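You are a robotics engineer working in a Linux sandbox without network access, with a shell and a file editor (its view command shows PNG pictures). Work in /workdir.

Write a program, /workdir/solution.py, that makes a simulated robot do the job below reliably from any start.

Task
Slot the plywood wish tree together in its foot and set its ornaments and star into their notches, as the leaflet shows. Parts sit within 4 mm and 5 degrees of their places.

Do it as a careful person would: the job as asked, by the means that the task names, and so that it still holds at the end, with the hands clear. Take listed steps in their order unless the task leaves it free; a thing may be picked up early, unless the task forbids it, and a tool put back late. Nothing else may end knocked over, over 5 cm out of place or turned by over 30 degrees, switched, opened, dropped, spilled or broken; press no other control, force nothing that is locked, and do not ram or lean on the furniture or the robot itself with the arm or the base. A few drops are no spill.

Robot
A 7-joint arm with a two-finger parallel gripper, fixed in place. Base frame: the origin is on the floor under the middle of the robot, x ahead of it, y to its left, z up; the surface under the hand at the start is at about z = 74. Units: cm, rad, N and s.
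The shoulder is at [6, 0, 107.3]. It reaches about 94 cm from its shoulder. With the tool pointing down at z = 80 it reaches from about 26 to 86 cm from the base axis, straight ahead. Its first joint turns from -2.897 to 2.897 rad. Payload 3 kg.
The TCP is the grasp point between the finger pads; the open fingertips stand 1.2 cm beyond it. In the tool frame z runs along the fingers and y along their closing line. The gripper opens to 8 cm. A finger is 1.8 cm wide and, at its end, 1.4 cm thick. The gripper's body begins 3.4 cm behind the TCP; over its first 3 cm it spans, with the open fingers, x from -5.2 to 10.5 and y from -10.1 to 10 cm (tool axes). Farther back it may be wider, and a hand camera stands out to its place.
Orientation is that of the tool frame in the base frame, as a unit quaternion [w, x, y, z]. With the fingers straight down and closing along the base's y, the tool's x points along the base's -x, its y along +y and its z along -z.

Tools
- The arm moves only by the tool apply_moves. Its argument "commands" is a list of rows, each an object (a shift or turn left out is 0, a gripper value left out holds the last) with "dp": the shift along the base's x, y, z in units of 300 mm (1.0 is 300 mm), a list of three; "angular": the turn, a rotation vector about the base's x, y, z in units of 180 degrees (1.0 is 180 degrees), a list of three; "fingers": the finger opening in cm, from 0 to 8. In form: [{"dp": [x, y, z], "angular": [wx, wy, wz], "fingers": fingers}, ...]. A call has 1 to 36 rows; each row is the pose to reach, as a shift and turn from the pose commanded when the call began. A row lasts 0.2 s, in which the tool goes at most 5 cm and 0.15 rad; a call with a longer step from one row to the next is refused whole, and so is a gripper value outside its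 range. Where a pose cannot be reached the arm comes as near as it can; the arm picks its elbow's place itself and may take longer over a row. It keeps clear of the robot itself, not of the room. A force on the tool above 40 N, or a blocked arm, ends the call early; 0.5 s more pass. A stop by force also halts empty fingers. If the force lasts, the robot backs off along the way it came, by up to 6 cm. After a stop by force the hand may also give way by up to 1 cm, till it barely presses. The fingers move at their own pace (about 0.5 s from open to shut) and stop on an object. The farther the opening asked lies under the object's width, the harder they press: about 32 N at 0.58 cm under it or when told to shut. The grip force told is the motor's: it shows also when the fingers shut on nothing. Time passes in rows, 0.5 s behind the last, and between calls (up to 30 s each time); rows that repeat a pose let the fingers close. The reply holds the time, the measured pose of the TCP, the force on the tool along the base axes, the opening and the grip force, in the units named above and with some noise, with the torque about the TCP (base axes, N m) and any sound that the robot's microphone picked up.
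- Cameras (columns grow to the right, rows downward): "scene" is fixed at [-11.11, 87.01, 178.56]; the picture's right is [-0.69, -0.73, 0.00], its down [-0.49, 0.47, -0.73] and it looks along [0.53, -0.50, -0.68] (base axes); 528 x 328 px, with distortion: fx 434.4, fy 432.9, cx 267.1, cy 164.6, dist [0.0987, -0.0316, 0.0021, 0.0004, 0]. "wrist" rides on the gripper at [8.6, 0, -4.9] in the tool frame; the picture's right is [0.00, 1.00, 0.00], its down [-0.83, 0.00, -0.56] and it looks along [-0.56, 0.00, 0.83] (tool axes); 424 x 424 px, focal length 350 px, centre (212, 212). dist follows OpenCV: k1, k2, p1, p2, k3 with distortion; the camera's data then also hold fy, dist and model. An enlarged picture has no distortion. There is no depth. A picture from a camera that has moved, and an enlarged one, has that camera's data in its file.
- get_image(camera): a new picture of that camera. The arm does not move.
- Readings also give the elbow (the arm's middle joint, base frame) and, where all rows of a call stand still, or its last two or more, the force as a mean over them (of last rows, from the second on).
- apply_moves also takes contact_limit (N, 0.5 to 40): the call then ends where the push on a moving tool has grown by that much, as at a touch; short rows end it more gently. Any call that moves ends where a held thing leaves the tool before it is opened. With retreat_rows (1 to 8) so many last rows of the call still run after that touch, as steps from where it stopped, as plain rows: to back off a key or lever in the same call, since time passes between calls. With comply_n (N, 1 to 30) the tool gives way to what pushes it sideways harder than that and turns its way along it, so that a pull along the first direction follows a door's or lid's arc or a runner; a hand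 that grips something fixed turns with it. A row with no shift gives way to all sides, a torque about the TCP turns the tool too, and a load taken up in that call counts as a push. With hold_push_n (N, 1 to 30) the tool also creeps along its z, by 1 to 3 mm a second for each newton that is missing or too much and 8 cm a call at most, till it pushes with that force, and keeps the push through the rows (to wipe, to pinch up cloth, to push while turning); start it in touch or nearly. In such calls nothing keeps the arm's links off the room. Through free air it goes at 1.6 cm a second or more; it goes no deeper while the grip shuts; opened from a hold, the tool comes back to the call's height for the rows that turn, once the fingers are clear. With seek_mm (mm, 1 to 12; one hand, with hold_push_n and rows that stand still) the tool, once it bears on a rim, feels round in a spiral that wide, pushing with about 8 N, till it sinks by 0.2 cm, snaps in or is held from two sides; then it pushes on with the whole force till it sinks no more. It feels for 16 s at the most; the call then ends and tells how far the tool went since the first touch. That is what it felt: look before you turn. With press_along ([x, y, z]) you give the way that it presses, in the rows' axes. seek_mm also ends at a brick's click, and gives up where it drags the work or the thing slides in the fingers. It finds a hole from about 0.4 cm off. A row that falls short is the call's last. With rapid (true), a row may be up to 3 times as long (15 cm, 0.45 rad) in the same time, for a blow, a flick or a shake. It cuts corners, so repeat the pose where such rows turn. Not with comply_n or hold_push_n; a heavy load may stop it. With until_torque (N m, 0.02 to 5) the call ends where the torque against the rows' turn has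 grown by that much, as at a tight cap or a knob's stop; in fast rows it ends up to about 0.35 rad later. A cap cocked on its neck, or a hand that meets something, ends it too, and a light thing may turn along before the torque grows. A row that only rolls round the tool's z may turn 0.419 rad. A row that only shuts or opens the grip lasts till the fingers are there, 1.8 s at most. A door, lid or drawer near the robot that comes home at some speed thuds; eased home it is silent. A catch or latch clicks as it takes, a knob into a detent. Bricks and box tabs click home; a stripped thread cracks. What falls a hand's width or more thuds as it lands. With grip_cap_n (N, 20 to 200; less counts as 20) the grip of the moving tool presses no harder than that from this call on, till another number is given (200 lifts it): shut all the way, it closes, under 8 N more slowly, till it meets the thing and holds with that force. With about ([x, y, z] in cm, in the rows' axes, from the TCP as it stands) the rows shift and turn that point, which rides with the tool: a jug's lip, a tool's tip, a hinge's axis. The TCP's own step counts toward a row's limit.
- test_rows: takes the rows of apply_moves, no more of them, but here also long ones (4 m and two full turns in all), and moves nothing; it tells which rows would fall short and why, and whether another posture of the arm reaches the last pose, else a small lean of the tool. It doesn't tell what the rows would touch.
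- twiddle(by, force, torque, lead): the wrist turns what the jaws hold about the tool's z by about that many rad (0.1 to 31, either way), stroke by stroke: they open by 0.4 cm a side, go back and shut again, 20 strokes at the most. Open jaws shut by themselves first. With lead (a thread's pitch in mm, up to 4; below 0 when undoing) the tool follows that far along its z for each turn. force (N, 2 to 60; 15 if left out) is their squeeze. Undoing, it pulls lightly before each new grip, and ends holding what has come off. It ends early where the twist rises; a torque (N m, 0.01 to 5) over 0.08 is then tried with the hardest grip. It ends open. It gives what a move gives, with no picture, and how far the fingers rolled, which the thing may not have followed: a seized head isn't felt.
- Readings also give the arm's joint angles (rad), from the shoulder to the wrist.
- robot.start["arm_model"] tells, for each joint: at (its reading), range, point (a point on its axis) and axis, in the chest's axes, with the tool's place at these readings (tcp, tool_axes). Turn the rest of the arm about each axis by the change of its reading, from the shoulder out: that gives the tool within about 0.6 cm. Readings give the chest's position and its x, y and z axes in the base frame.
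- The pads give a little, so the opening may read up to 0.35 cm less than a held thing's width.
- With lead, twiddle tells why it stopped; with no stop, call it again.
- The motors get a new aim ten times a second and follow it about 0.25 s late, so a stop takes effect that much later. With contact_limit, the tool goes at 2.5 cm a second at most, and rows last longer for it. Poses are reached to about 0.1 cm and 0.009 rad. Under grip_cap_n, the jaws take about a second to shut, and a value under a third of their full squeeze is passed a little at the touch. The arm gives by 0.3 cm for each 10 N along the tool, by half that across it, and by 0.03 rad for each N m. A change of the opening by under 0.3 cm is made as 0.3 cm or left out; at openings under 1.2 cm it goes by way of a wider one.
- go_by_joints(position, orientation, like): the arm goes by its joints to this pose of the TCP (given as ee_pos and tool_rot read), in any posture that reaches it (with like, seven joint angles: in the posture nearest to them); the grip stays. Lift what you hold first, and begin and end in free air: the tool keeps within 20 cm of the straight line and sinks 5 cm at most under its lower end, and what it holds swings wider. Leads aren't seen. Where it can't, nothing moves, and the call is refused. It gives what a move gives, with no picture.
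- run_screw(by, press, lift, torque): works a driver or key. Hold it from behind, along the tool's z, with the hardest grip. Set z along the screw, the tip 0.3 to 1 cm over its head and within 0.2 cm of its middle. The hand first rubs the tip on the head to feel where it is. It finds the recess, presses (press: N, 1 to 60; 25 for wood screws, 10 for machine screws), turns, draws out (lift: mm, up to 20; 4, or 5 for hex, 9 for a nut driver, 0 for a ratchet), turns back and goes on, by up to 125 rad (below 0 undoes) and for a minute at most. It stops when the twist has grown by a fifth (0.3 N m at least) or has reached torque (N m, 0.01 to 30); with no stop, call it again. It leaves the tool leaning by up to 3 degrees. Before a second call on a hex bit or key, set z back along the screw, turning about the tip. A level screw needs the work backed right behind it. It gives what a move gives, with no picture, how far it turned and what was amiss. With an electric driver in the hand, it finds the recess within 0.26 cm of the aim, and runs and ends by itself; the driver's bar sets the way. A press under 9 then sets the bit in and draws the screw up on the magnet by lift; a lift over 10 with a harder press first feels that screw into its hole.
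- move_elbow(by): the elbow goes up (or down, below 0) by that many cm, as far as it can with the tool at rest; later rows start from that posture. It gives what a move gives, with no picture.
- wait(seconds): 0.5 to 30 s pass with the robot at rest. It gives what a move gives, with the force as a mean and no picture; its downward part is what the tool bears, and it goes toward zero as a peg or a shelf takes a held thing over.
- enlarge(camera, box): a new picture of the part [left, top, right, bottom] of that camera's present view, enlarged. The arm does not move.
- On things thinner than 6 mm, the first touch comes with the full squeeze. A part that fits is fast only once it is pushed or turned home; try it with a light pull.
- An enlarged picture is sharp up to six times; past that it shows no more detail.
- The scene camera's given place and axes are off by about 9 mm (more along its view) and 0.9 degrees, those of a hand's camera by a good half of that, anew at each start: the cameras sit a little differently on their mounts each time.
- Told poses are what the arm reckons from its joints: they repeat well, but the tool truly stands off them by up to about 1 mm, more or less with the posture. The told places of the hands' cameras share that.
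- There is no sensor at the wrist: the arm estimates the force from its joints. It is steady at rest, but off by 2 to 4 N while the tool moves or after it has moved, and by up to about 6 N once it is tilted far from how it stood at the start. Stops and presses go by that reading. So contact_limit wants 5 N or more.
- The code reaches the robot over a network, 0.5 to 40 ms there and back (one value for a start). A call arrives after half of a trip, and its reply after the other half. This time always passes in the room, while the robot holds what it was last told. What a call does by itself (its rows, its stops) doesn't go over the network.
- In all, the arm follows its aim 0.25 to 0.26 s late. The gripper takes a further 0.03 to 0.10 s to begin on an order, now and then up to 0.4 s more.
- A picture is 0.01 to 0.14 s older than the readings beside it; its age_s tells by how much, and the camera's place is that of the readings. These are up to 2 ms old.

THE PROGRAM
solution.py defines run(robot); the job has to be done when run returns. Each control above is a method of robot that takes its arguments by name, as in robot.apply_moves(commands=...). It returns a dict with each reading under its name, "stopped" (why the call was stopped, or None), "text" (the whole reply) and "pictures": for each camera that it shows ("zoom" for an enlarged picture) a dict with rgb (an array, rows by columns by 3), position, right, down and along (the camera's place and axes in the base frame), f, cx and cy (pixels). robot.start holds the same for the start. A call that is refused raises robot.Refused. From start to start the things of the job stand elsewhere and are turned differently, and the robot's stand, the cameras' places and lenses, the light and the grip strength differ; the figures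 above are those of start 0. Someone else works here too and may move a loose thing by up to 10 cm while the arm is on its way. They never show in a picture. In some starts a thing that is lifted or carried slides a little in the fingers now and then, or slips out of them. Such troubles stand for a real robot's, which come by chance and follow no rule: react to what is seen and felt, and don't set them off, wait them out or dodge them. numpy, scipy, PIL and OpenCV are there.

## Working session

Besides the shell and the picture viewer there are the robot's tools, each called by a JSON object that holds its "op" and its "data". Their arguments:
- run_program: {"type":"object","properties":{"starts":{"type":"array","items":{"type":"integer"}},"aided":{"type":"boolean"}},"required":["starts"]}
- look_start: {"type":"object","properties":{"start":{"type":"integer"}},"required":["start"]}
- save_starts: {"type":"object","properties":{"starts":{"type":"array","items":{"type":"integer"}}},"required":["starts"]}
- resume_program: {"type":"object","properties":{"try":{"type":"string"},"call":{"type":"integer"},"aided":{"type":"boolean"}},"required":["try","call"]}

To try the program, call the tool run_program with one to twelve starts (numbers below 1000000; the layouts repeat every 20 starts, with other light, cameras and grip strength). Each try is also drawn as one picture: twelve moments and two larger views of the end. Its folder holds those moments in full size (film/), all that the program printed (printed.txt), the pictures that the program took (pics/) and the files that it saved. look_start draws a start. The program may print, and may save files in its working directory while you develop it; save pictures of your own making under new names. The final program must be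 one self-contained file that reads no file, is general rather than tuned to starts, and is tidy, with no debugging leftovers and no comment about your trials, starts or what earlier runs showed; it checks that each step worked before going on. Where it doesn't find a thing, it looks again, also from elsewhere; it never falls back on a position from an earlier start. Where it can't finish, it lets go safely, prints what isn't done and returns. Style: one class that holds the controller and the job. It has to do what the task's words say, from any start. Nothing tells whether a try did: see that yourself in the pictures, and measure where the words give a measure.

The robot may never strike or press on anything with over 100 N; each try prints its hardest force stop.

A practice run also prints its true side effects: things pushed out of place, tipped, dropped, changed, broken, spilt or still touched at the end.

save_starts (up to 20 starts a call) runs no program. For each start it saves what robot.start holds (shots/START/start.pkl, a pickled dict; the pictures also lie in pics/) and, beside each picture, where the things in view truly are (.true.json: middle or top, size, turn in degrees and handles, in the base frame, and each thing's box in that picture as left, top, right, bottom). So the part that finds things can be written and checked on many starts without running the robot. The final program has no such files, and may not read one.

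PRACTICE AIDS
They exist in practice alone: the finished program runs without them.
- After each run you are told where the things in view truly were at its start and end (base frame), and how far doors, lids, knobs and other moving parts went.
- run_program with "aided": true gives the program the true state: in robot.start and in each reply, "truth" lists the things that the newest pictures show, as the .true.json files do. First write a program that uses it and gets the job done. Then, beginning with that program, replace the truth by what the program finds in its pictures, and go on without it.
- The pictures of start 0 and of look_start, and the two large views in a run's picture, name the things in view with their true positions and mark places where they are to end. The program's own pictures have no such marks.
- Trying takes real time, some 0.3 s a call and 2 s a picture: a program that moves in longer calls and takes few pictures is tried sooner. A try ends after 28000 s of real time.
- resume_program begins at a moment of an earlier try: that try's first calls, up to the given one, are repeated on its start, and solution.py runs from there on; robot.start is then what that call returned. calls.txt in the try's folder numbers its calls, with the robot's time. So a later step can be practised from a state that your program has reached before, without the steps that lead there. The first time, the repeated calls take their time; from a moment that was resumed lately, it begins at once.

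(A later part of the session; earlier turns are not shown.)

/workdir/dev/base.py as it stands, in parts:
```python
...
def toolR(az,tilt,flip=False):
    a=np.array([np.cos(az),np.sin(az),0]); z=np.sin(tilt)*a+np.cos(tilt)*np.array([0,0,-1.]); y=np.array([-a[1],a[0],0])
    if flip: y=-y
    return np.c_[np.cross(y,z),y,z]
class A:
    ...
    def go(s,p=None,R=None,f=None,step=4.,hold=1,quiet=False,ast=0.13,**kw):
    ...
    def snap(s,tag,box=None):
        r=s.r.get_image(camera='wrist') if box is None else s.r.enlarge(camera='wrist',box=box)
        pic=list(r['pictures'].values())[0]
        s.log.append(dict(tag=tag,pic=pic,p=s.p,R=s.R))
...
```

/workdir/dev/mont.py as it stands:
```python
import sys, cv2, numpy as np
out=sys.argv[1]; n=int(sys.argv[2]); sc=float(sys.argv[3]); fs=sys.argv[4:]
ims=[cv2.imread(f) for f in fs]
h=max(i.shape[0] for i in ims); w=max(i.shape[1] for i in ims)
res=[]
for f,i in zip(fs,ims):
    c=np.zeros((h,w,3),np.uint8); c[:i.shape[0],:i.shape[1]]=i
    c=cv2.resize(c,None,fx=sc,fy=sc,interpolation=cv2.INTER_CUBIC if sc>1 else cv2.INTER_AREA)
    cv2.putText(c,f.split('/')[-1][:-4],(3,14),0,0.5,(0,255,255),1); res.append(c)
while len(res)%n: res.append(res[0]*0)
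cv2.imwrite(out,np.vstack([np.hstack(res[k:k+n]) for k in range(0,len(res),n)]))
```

View /workdir/start0/pics/000_scene.png

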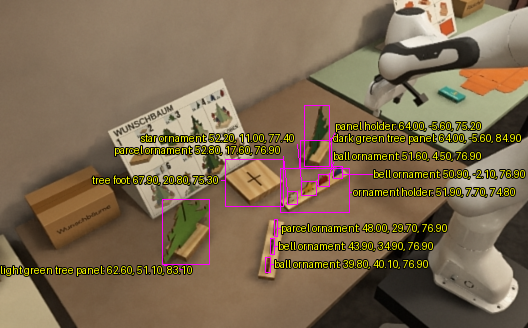

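View /workdir/start0/pics/000_wrist.png

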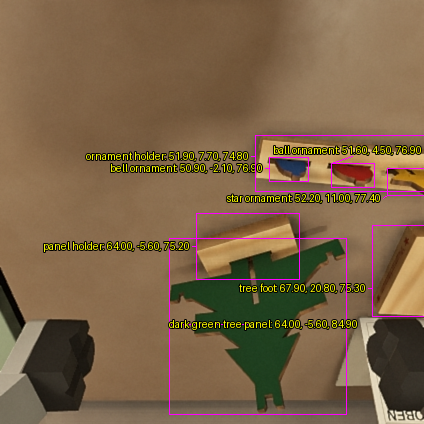

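View /workdir/dev/sheet0.png

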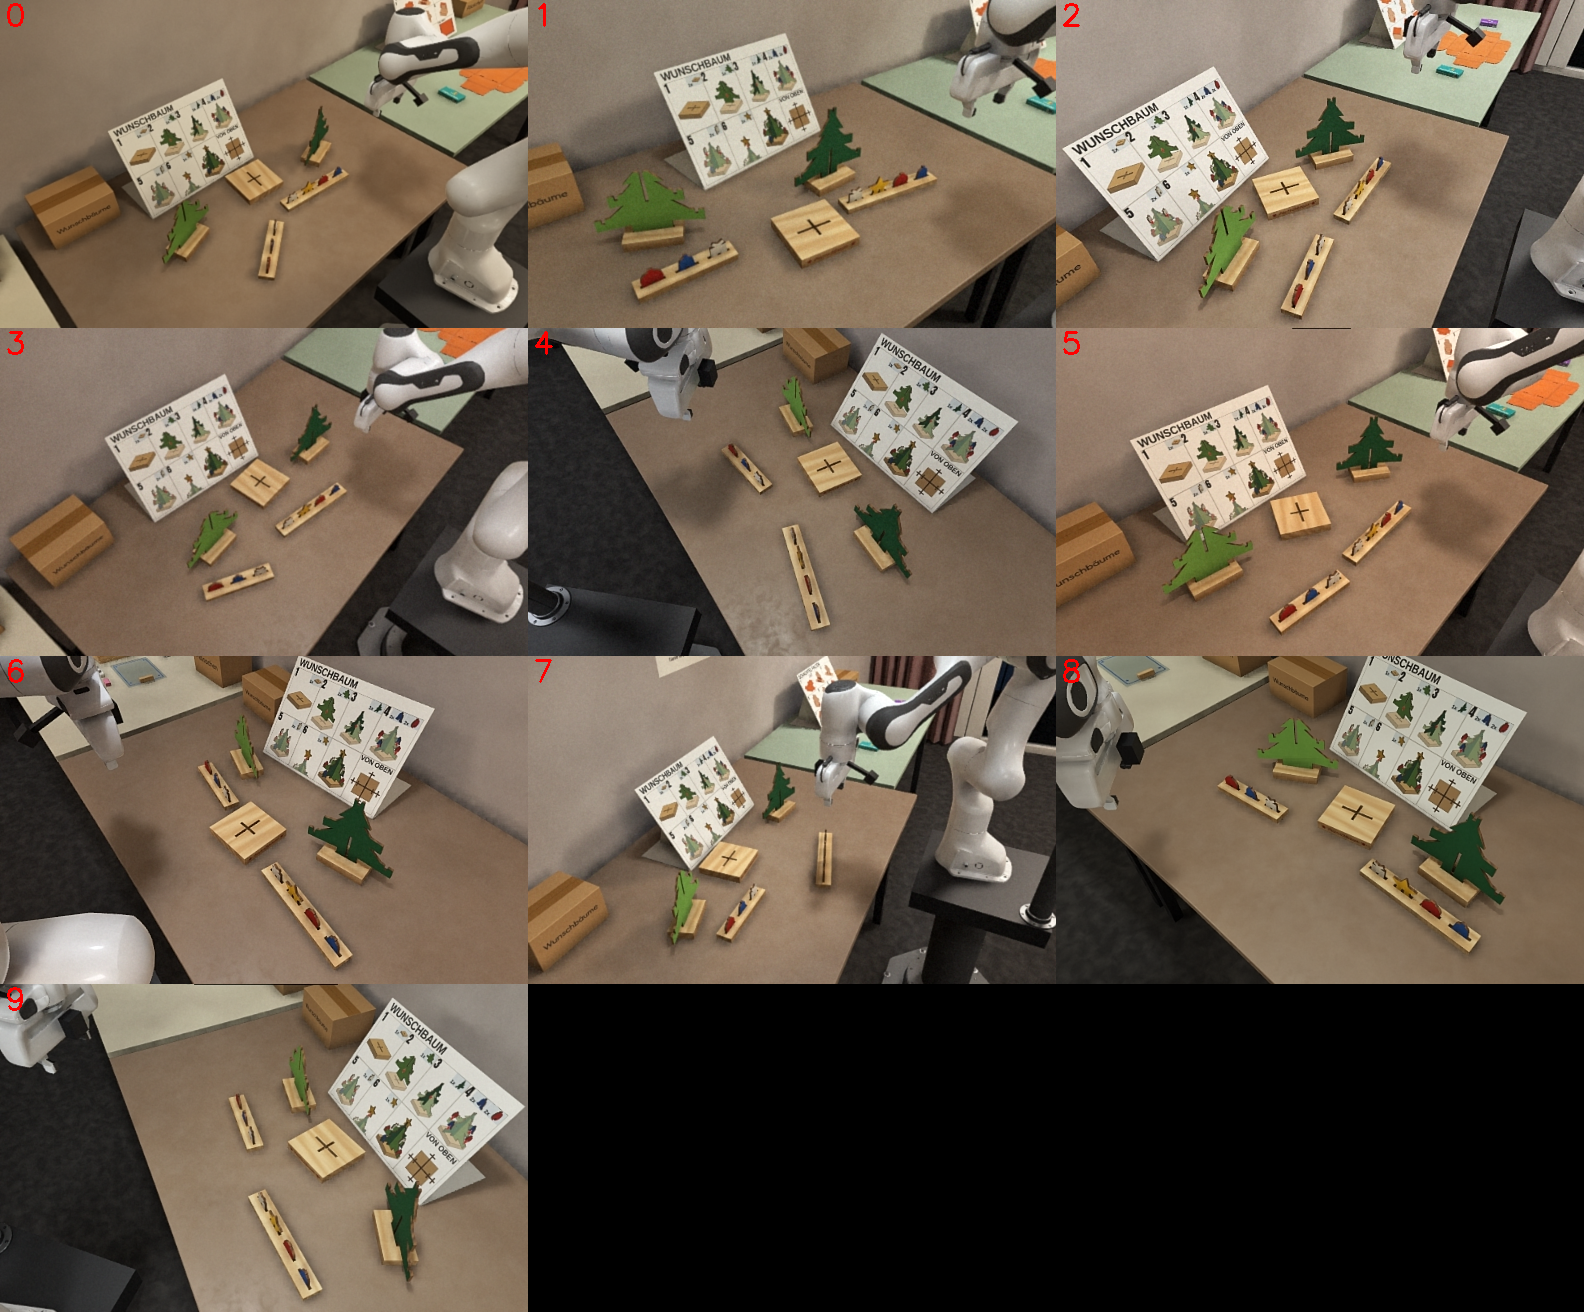

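```bash
cd /workdir; ls runs/003_start2/pics runs/004_start2/pics runs/005_start0/pics runs/011_start5/pics | head -120; cat dev/reach.py | head -60; python3 - <<'E'
import json,numpy as np
for k in range(20):
    T=json.load(open(f'shots/{k}/pics/000_scene.true.json'))['things']
    print(k,' | '.join(f"{t['name'].split()[0][:3]}{t['name'].split()[-1][0]} {t['centre'][0]:.0f},{t['centre'][1]:.0f},{t['yaw']:.0f}" for t in T))
E
```

```text
runs/003_start2/pics:
000_scene.json
000_scene.png
000_wrist.json
000_wrist.png
001_zoom.json
001_zoom.png

runs/004_start2/pics:
000_scene.json
000_scene.png
000_wrist.json
000_wrist.png
001_zoom.json
001_zoom.png
002_zoom.json
002_zoom.png
003_zoom.json
003_zoom.png
004_zoom.json
004_zoom.png
005_zoom.json
005_zoom.png
006_zoom.json
006_zoom.png

runs/005_start0/pics:
000_scene.json
000_scene.png
000_wrist.json
000_wrist.png
002_zoom.json
002_zoom.png
003_zoom.json
003_zoom.png
004_zoom.json
004_zoom.png
005_zoom.json
005_zoom.png
006_zoom.json
006_zoom.png
007_zoom.json
007_zoom.png
008_zoom.json
008_zoom.png
011_zoom.json
011_zoom.png
012_zoom.json
012_zoom.png
013_zoom.json
013_zoom.png
014_zoom.json
014_zoom.png
015_zoom.json
015_zoom.png
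016_zoom.json
016_zoom.png
017_zoom.json
017_zoom.png
019_zoom.json
019_zoom.png
021_zoom.json
021_zoom.png
023_zoom.json
023_zoom.png
026_zoom.json
026_zoom.png
029_zoom.json
029_zoom.png
030_zoom.json
030_zoom.png

runs/011_start5/pics:
000_scene.json
000_scene.png
000_wrist.json
000_wrist.png
003_zoom.json
003_zoom.png
006_zoom.json
006_zoom.png
008_zoom.json
008_zoom.png
011_zoom.json
011_zoom.png
013_zoom.json
013_zoom.png
016_zoom.json
016_zoom.png
018_zoom.json
018_zoom.png
019_zoom.json
019_zoom.png
031_zoom.json
031_zoom.png
032_zoom.json
032_zoom.png
033_scene.json
033_scene.png
041_scene.json
041_scene.png
051_zoom.json
051_zoom.png
052_zoom.json
052_zoom.png
053_scene.json
053_scene.png
061_scene.json
061_scene.png
071_zoom.json
071_zoom.png
072_zoom.json
072_zoom.png
073_scene.json
073_scene.png
078_scene.json
078_scene.png
088_zoom.json
088_zoom.png
089_zoom.json
import json, numpy as np
S=np.array([6,0,107.3])
def need(p,z):
    w=p-20.7*z-S; zc=w@z; pe=np.sqrt(w@w-zc*zc); return np.hypot(pe-8.8,zc)
for i in range(20):
    d=json.load(open(f'shots/{i}/pics/000_scene.true.json'))['things']
    out=[]
    for k,h,als in ((1,88.75,(0,15,30,45,60)),(2,94.3,(0,15)),(3,77.2,(15,35)),(4,77.2,(15,35)),(5,77.6,(35,))):
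        t=d[k]; c=np.r_[t['centre'][:2],h]; a=np.radians(t['yaw']); n=np.array([-np.sin(a),np.cos(a),0]); n*=np.sign(n@(c-S))
        out.append(t['name'][:5]+' '+' '.join('%.1f'%need(c,n*np.sin(np.radians(al))-np.array([0,0,np.cos(np.radians(al))])) for al in als))
    print('%2d'%i,' | '.join(out))
0 tref 68,21,-4 | ligp 63,51,-70 | darp 64,-6,-69 | balo 40,40,-52 | belo 44,35,-52 | paro 48,30,-52 | paro 53,18,-95 | stao 52,11,-95 | balo 52,4,-95 | belo 51,-2,-95 | ornh 52,8,-95 | panh 64,-6,-69
1 tref 53,24,82 | ligp 73,51,-116 | darp 66,8,-88 | balo 60,56,-94 | belo 59,50,-94 | paro 59,43,-94 | paro 55,9,-99 | stao 54,3,-99 | balo 53,-4,-99 | belo 52,-10,-99 | ornh 54,-0,-99 | panh 66,8,-88
2 tref 72,15,56 | ligp 68,39,-78 | darp 69,-5,-128 | balo 51,39,-78 | belo 52,33,-78 | paro 54,26,-78 | paro 54,12,-89 | stao 54,6,-89 | balo 54,-1,-89 | belo 54,-7,-89 | ornh 54,3,-89 | panh 69,-5,-128
3 tref 70,12,-179 | ligp 66,38,-87 | darp 67,-12,-93 | balo 56,48,-120 | belo 52,42,-120 | paro 49,36,-120 | paro 53,19,-101 | stao 52,12,-101 | balo 50,6,-101 | belo 49,-1,-101 | panh 67,-12,-93 | ornh 51,9,-101
4 tref 42,67,37 | ligp 29,85,-56 | darp 58,45,-50 | balo 13,67,-41 | belo 18,63,-41 | paro 23,59,-41 | paro 36,43,-64 | stao 39,37,-64 | balo 41,31,-64 | belo 44,25,-64 | ornh 18,63,-41
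5 tref 72,12,150 | ligp 72,41,-101 | darp 70,-18,-124 | balo 51,36,-97 | belo 50,30,-97 | paro 49,23,-97 | paro 52,12,-88 | stao 52,5,-88 | balo 52,-1,-88 | belo 52,-8,-88 | ornh 52,2,-88 | panh 70,-18,-124
6 tref 50,26,-174 | ligp 66,49,-107 | darp 64,4,-75 | balo 55,53,-98 | belo 54,46,-98 | paro 53,40,-98 | paro 48,10,-94 | stao 47,4,-94 | balo 47,-3,-94 | belo 46,-9,-94 | ornh 54,46,-98
7 tref 72,33,-85 | ligp 70,58,-71 | darp 71,-0,-96 | balo 57,57,-89 | belo 57,50,-89 | paro 57,44,-89 | paro 42,28,-70 | stao 44,22,-70 | balo 46,16,-70 | belo 48,9,-70 | ornh 45,19,-70 | ornh 57,50,-89
8 tref 37,65,-33 | ligp 23,82,-15 | darp 55,46,-49 | balo 6,76,-39 | belo 12,72,-39 | paro 17,68,-39 | paro 40,48,-47 | stao 44,43,-47 | balo 49,38,-47 | belo 54,33,-47 | ornh 12,72,-39
9 tref 46,66,-35 | ligp 33,83,-58 | darp 66,47,-69 | balo 18,73,-53 | belo 22,68,-53 | paro 26,63,-53 | paro 36,45,-44 | stao 41,40,-44 | balo 46,36,-44 | belo 50,31,-44
10 tref 48,62,-42 | ligp 31,82,-35 | darp 64,43,-9 | balo 12,66,-24 | belo 18,63,-24 | paro 24,61,-24 | paro 36,42,-24 | stao 42,40,-24 | balo 48,37,-24 | belo 54,34,-24 | ornh 18,63,-24 | panh 31,82,-35 | ornh 46,38,-24
11 tref 51,45,168 | ligp 62,65,-88 | darp 78,19,-87 | balo 52,70,-118 | belo 49,65,-118 | paro 46,59,-118 | paro 64,31,-117 | stao 61,25,-117 | balo 58,19,-117 | belo 55,13,-117 | ornh 59,22,-117
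12 tref 44,67,10 | ligp 25,85,-20 | darp 55,48,-66 | balo 21,66,-33 | belo 26,62,-33 | paro 32,58,-33 | paro 42,45,-64 | stao 45,39,-64 | balo 48,33,-64 | belo 51,27,-64 | ornh 46,36,-64 | panh 55,48,-66
13 tref 73,21,-150 | ligp 69,50,-101 | darp 67,-4,-80 | balo 57,51,-103 | belo 56,44,-103 | paro 54,38,-103 | paro 51,19,-118 | stao 48,14,-118 | balo 45,8,-118 | belo 42,2,-118
14 tref 68,32,149 | ligp 70,58,-101 | darp 66,5,-80 | balo 57,63,-82 | belo 58,56,-82 | paro 58,50,-82 | paro 54,11,-88 | stao 54,4,-88 | balo 54,-2,-88 | belo 54,-9,-88 | ornh 58,56,-82
15 tref 76,25,96 | ligp 76,54,-63 | darp 73,-2,-60 | balo 52,48,-56 | belo 56,43,-56 | paro 60,37,-56 | paro 53,18,-109 | stao 51,12,-109 | balo 49,6,-109 | belo 47,-1,-109 | ornh 50,9,-109
16 tref 65,10,178 | ligp 64,42,-122 | darp 81,-13,-91 | balo 43,34,-97 | belo 42,28,-97 | paro 41,21,-97 | paro 52,9,-106 | stao 50,3,-106 | balo 48,-3,-106 | belo 46,-10,-106 | ornh 49,-0,-106 | ornh 42,28,-97
17 tref 69,29,-86 | ligp 65,51,-122 | darp 69,-0,-89 | balo 44,50,-85 | belo 45,44,-85 | paro 45,37,-85 | paro 42,21,-95 | stao 41,15,-95 | balo 41,8,-95 | belo 40,2,-95 | ornh 41,11,-95 | panh 69,-0,-89
18 tref 70,15,-179 | ligp 74,41,-66 | darp 78,-8,-76 | balo 51,44,-116 | belo 48,38,-116 | paro 46,32,-116 | paro 48,18,-78 | stao 50,11,-78 | balo 51,5,-78 | belo 52,-2,-78 | ornh 50,8,-78 | ornh 48,38,-116 | panh 74,41,-66
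19 tref 72,26,117 | ligp 72,54,-84 | darp 66,4,-92 | balo 63,63,-92 | belo 63,56,-92 | paro 63,50,-92 | paro 50,22,-86 | stao 51,16,-86 | balo 51,9,-86 | belo 52,3,-86 | ornh 51,12,-86 | panh 66,4,-92
```

```bash
cd /workdir; python3 dev/mont.py dev/m.png 3 1.2 runs/004_start2/pics/00[1-6]_zoom.png; python3 dev/mont.py dev/m2.png 5 0.8 $(ls runs/011_start5/pics/*zoom.png | head -30); ls runs/011_start5/pics/*zoom.png | wc -l
```

```text
26
```

View /workdir/dev/m.png

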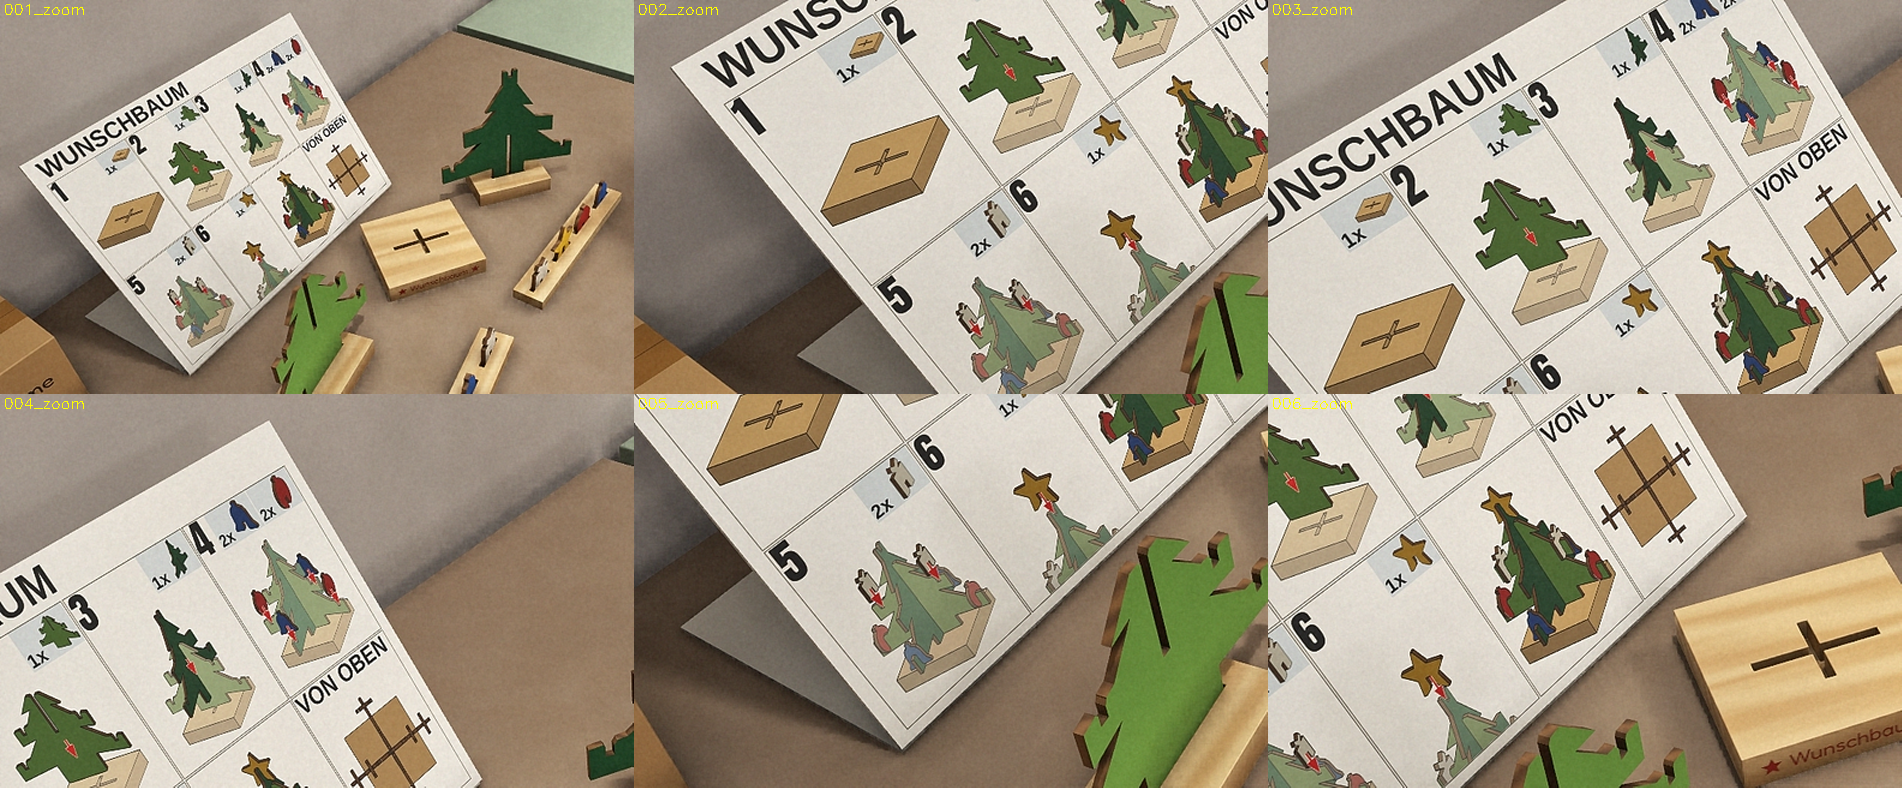

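View /workdir/dev/m2.png

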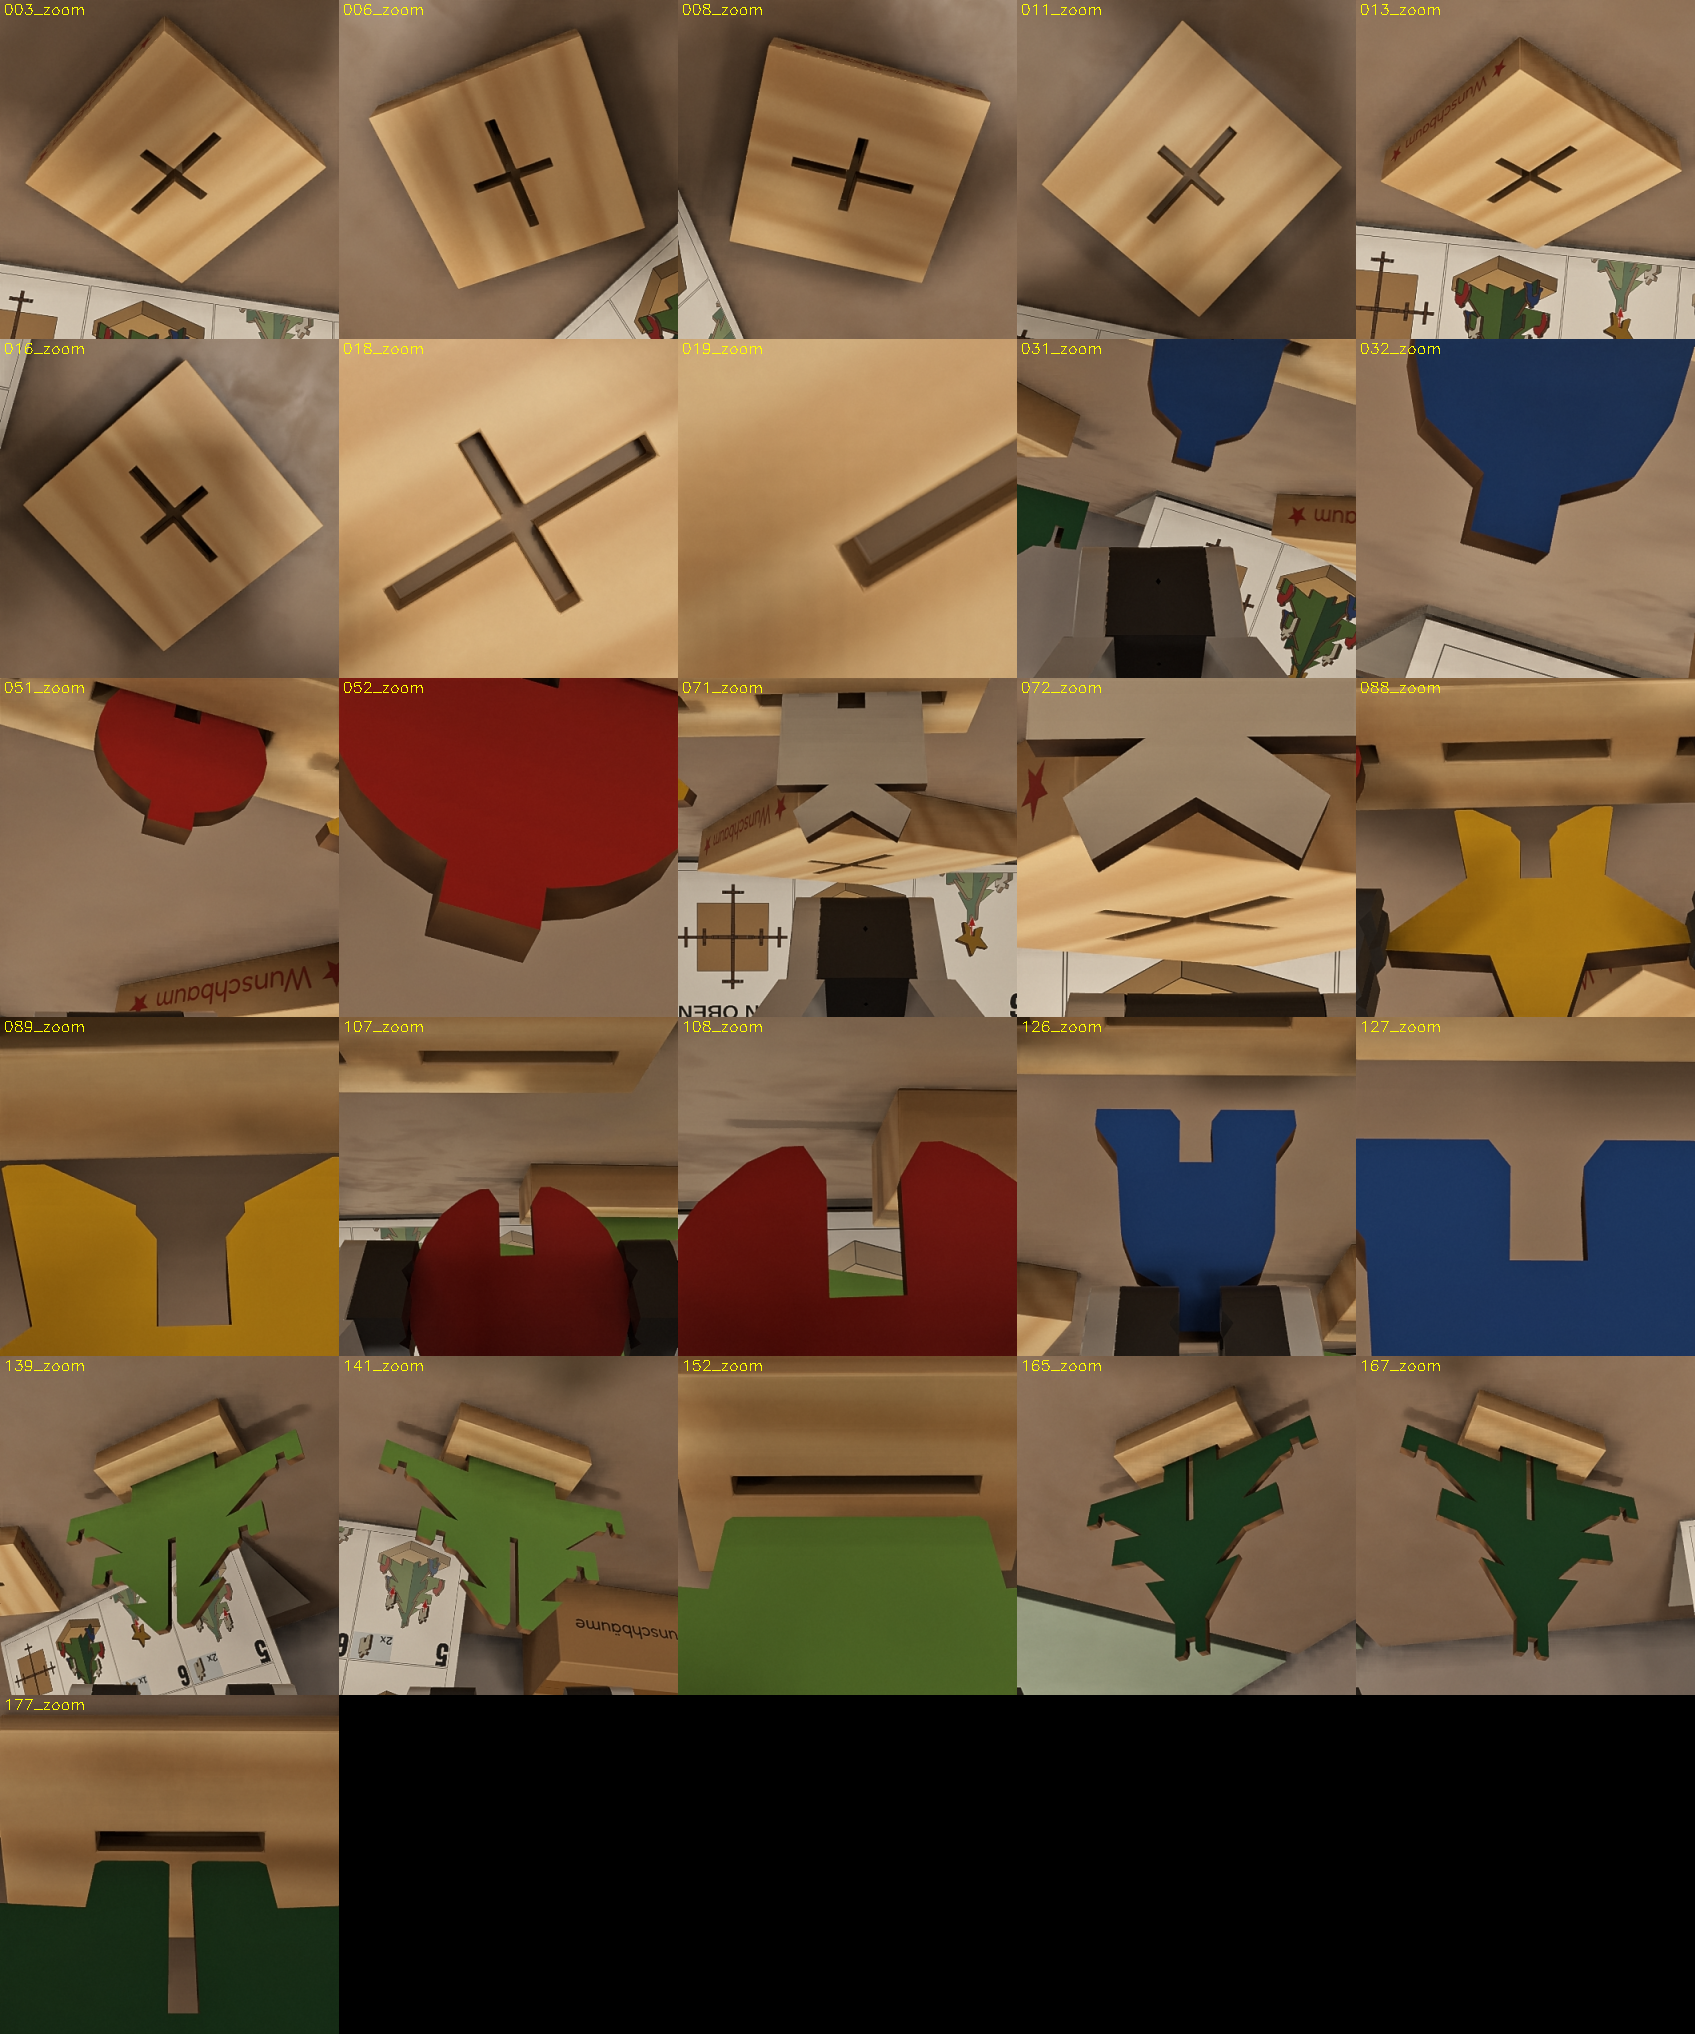

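```bash
cd /workdir; python3 - <<'E'
import pickle,numpy as np
s=pickle.load(open('shots/0/start.pkl','rb'))
print(s['arm_model']); print(s['text'][:900])
for k in range(20):
    s=pickle.load(open(f'shots/{k}/start.pkl','rb')); print(k,s['ee_pos'],s['tool_rot'],s['joint angles'],s['chest position'],round(s['pictures']['wrist']['f'],1))
L=pickle.load(open('runs/011_start5/log.pkl','rb'))
for e in L[:9]:
    p=e['pic']; print(e['tag'],p['f'],p['cx'],p['cy'],np.round(e['R'].T@(p['position']-e['p']),3), np.round(e['R'].T@np.c_[p['right'],p['down'],p['along']],4).tolist())
print(list(L[0]['pic'].keys()),[e['tag'] for e in L])
E
```

```text
{'at': [-0.24365, -0.49288, -0.02059, 2.62742, -0.01134, 1.00636, -0.25587], 'range': [[-2.86234, 2.86234], [-1.72788, 1.72788], [-2.86234, 2.86234], [0.10472, 3.03687], [-2.86234, 2.86234], [-0.57596, 3.12414], [-3.64774, 2.07694]], 'point': [[6.0, 0.0, 0.0], [6.0, 0.0, 0.0], [-8.51, 3.61, 27.84], [-1.5, 1.69, 31.74], [34.14, -7.73, 18.19], [34.14, -7.73, 18.19], [42.66, -9.95, 7.49]], 'axis': [[0.0, 0.0, 1.0], [0.2413, 0.9704, 0.0], [-0.4591, 0.1142, 0.881], [0.2589, 0.9659, 0.0097], [0.8177, -0.2138, -0.5345], [0.253, 0.9675, 0.0002], [0.0006, 0.0, -1.0]], 'slides': [False, False, False, False, False, False, False], 'tcp': [42.67, -9.95, -2.51], 'tool_axes': [[-1.0, -0.0001, -0.0006], [-0.0001, 1.0, 0.0], [0.0006, 0.0, -1.0]]}
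time: 0.0
ee_pos: [42.67, -9.94, 104.78]
tool_rot: [0.0, 0.0, 1.0, 0.0]
ft_force: [0.0, 0.0, 0.0]
wrist_torque: [0.0, 0.0, 0.0]
width: 8.0
grasp_force: 0.1
joint angles: [-0.244, -0.492, -0.021, 2.627, -0.01, 1.007, -0.257]
elbow: [-1.51, 1.71, 138.99]
chest position: [-0.0, 0.01, 107.31]
chest axes: [[1.0, 0.0, 0.0], [0.0, 1.0, 0.0], [0.0, 0.0, 1.0]]
0 [42.67, -9.94, 104.78] [0.0, 0.0, 1.0, 0.0] [-0.244, -0.492, -0.021, 2.627, -0.01, 1.007, -0.257] [-0.0, 0.01, 107.31] 349.5
1 [39.04, -6.28, 102.53] [0.0, -0.001, 1.0, -0.001] [-0.176, -0.62, -0.012, 2.782, -0.01, 0.979, -0.182] [-0.0, -0.01, 107.29] 349.5
2 [47.1, -7.65, 109.74] [0.0, 0.001, 1.0, 0.0] [-0.152, -0.415, -0.03, 2.431, -0.012, 1.126, -0.171] [0.02, -0.01, 107.3] 349.5
3 [46.8, -12.9, 100.41] [0.001, 0.0, 1.0, 0.0] [0.089, -0.291, -0.393, 2.552, -0.145, 0.866, -0.195] [0.01, 0.01, 107.3] 349.5
4 [13.15, 54.1, 109.87] [0.0, 0.0, 1.0, 0.0] [1.417, -0.026, 0.021, 2.028, 0.002, 1.14, 1.438] [0.01, -0.0, 107.32] 349.5
5 [44.67, -14.94, 99.67] [-0.001, 0.0, 1.0, 0.0] [0.054, -0.325, -0.426, 2.599, -0.176, 0.85, -0.236] [-0.0, -0.0, 107.29] 349.5
6 [26.64, 37.35, 104.89] [0.001, -0.001, 1.0, 0.0] [1.051, -0.339, 0.016, 2.492, 0.005, 0.988, 1.061] [0.01, 0.01, 107.32] 349.5
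7 [39.39, 28.29, 106.39] [-0.001, 0.0, 1.0, 0.001] [0.674, -0.323, 0.026, 2.436, 0.012, 1.028, 0.693] [0.01, -0.01, 107.3] 349.5
8 [-5.19, 49.26, 103.94] [0.0, 0.0, 1.0, 0.001] [0.579, -0.243, 1.173, 2.255, 0.267, 0.997, 1.593] [-0.0, 0.01, 107.29] 349.5
9 [-1.39, 44.25, 109.99] [0.0, -0.001, 1.0, 0.0] [0.864, -0.464, 0.782, 2.327, 0.347, 1.18, 1.452] [-0.01, 0.02, 107.28] 349.5
10 [10.47, 52.0, 99.25] [0.0, -0.001, 1.0, 0.0] [1.48, 0.019, 0.005, 2.26, 0.0, 0.86, 1.484] [0.0, 0.01, 107.3] 349.5
11 [51.6, -4.94, 105.64] [0.0, 0.0, 1.0, 0.0] [-0.082, -0.248, -0.024, 2.384, -0.007, 1.005, -0.103] [-0.01, -0.01, 107.32] 349.5
12 [41.28, 23.9, 101.99] [0.0, 0.0, 1.0, 0.0] [0.585, -0.3, 0.01, 2.538, 0.003, 0.904, 0.592] [-0.02, -0.01, 107.29] 349.5
13 [39.85, -21.96, 107.9] [0.0, 0.0, 1.0, 0.0] [-0.232, -0.471, -0.316, 2.503, -0.159, 1.094, -0.442] [-0.0, 0.01, 107.32] 349.5
14 [35.17, 40.54, 108.54] [0.0, 0.0, 1.0, 0.001] [0.946, -0.154, 0.0, 2.21, 0.0, 1.086, 0.946] [0.01, -0.01, 107.29] 349.5
15 [40.24, 17.51, 109.95] [0.0, 0.0, 1.0, 0.0] [0.424, -0.527, 0.042, 2.517, 0.023, 1.152, 0.452] [0.01, -0.0, 107.3] 349.5
16 [43.5, 0.94, 108.34] [0.0, 0.0, 1.0, 0.0] [0.021, -0.546, 0.003, 2.574, 0.002, 1.114, 0.023] [-0.0, 0.01, 107.31] 349.5
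17 [40.46, -10.32, 101.44] [0.0, 0.001, 1.0, 0.0] [-0.265, -0.515, -0.026, 2.737, -0.016, 0.918, -0.278] [-0.01, 0.01, 107.3] 349.5
18 [51.11, 22.9, 99.28] [0.0, 0.0, 1.0, 0.0] [0.45, -0.024, 0.019, 2.316, 0.0, 0.85, 0.471] [0.01, -0.0, 107.3] 349.5
19 [39.21, 12.19, 105.85] [0.0, 0.0, 1.0, 0.0] [0.421, -0.6, -0.065, 2.677, -0.042, 1.063, 0.387] [0.0, -0.01, 107.31] 349.5
foot 731.8 213.0 209.2 [ 8.679  0.042 -4.837] [[-0.0018, -0.8266, -0.5628], [1.0001, -0.0021, -0.0001], [-0.001, -0.5628, 0.8266]]
foot 693.2 213.6 213.5 [ 8.646 -0.037 -4.826] [[-0.0025, -0.8278, -0.5611], [1.0, -0.0023, -0.0009], [-0.0005, -0.561, 0.8279]]
foot 693.8 212.8 210.8 [ 8.611  0.079 -4.845] [[-0.0019, -0.8254, -0.5646], [1.0, -0.0017, -0.0011], [-0.0, -0.5645, 0.8254]]
foot 616.2 211.3 212.1 [ 8.646  0.016 -4.807] [[-0.0001, -0.8266, -0.5628], [1.0, -0.0019, 0.0024], [-0.0031, -0.5627, 0.8266]]
foot 808.5 210.5 214.2 [ 8.697  0.048 -4.86 ] [[-0.0027, -0.8277, -0.5612], [1.0, -0.0032, -0.0], [-0.0017, -0.5612, 0.8277]]
foot 692.5 213.7 212.8 [ 8.491  0.073 -4.865] [[-0.0009, -0.8263, -0.5632], [1.0, -0.0007, -0.0006], [0.0001, -0.5631, 0.8263]]
slot 1381.2 181.0 204.3 [ 8.635  0.055 -4.829] [[-0.0014, -0.8266, -0.5627], [1.0, -0.0025, 0.0013], [-0.0025, -0.5628, 0.8266]]
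slot 2709.3 445.7 43.4 [ 8.642  0.06  -4.825] [[-0.0012, -0.8266, -0.5626], [1.0, -0.0025, 0.0013], [-0.0024, -0.5628, 0.8267]]
h9 686.1 154.1 7.9 [ 8.668  0.042 -4.879] [[-0.0028, -0.8276, -0.5614], [1.0, -0.0023, -0.0017], [0.0001, -0.5613, 0.8276]]
['position', 'right', 'down', 'along', 'f', 'cx', 'cy', 'age_s', 'rgb'] ['foot', 'foot', 'foot', 'foot', 'foot', 'foot', 'slot', 'slot', 'h9', 'h9', 'h8', 'h8', 'h6', 'h6', 'h7', 'h7', 'h3', 'h3', 'h4', 'h4', 's1', 's1', 'h1', 'h1', 's2', 's2', 'h2', 'h2']
```

```bash
cd /workdir; cat > dev/collect.py <<'E'
import numpy as np, cv2, pickle
from scipy.spatial.transform import Rotation as Rot
exec_base=None
E
cat dev/base.py > solution.py; cat >> solution.py <<'E'
def mosaic(a,tag):
    im=np.zeros((848,848,3),np.uint8); ps=[]
    for i in (0,1):
        for j in (0,1):
            p=a.r.enlarge(camera='wrist',box=[212*j,212*i,212*j+212,212*i+212])['pictures']['zoom']; ps.append({k:v for k,v in p.items() if k!='rgb'})
            im[424*i:424*i+424,424*j:424*j+424]=p['rgb']
    a.log.append(dict(tag=tag,pic=dict(ps[0],rgb=im),all=ps,p=a.p,R=a.R))
def run(robot):
    a=A(robot); T=robot.start['truth']; S=np.array([6,0,107.3])
    az0=np.arctan2(a.p[1],a.p[0]-6)
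    f=[t for t in T if t['name']=='tree foot'][0]['centre']; azf=np.arctan2(f[1],f[0]-6)
    a.go(np.r_[a.p[:2],118],quiet=True)
    az=az0; 
    goals=[azf-0.55,azf,azf+0.55]
    for g in goals:
        for x in np.linspace(az,g,int(abs(g-az)/0.5)+2)[1:]:
            a.go(np.r_[6+38*np.cos(x),38*np.sin(x),118],toolR(x,0.1),quiet=True)
        az=g; mosaic(a,'survey')
    for h,tl,d in ((0.7,0.2,30),(0,-0.5,30),(-0.7,0.2,30),(0,0.45,30),(0,0,24)):
        R=toolR(azf+h,tl); cam=np.r_[f[:2],76.6]-d*(R@[-0.563,0,0.826]); p=cam-R@[8.6,0,-4.9]
        a.go(p,R,quiet=True); p0=a.p; R0=a.R; out=[]
        for k in range(3):
            a.st=robot.wait(seconds=0.5); out.append((np.round(a.p-p,2).tolist(),round(float(np.linalg.norm(Rot.from_matrix(a.R@R.T).as_rotvec())),4)))
        if h==0.7: print(np.round(p0-p,2),out)
        w=int(min(212,350*11/d)); a.snap('foot',[212-w,212-w,212+w,212+w])
    r=robot.test_rows(commands=[dict(dp=[0,0,0.1]),dict(dp=[2,0,0.1]),dict(dp=[0,0,0.1],angular=[0,0,0.9])])
    if abs(f[0]-67.9)<0.2: print({k:v for k,v in r.items() if k!='pictures'}); print({k:v for k,v in robot.test_rows(commands=[dict(dp=[0,0,0.1])]).items() if k!='pictures'})
    pickle.dump(dict(log=a.log,truth=T,start={k:v for k,v in robot.start.items()}),open('log.pkl','wb'))
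E
```

```text
(no output)
```

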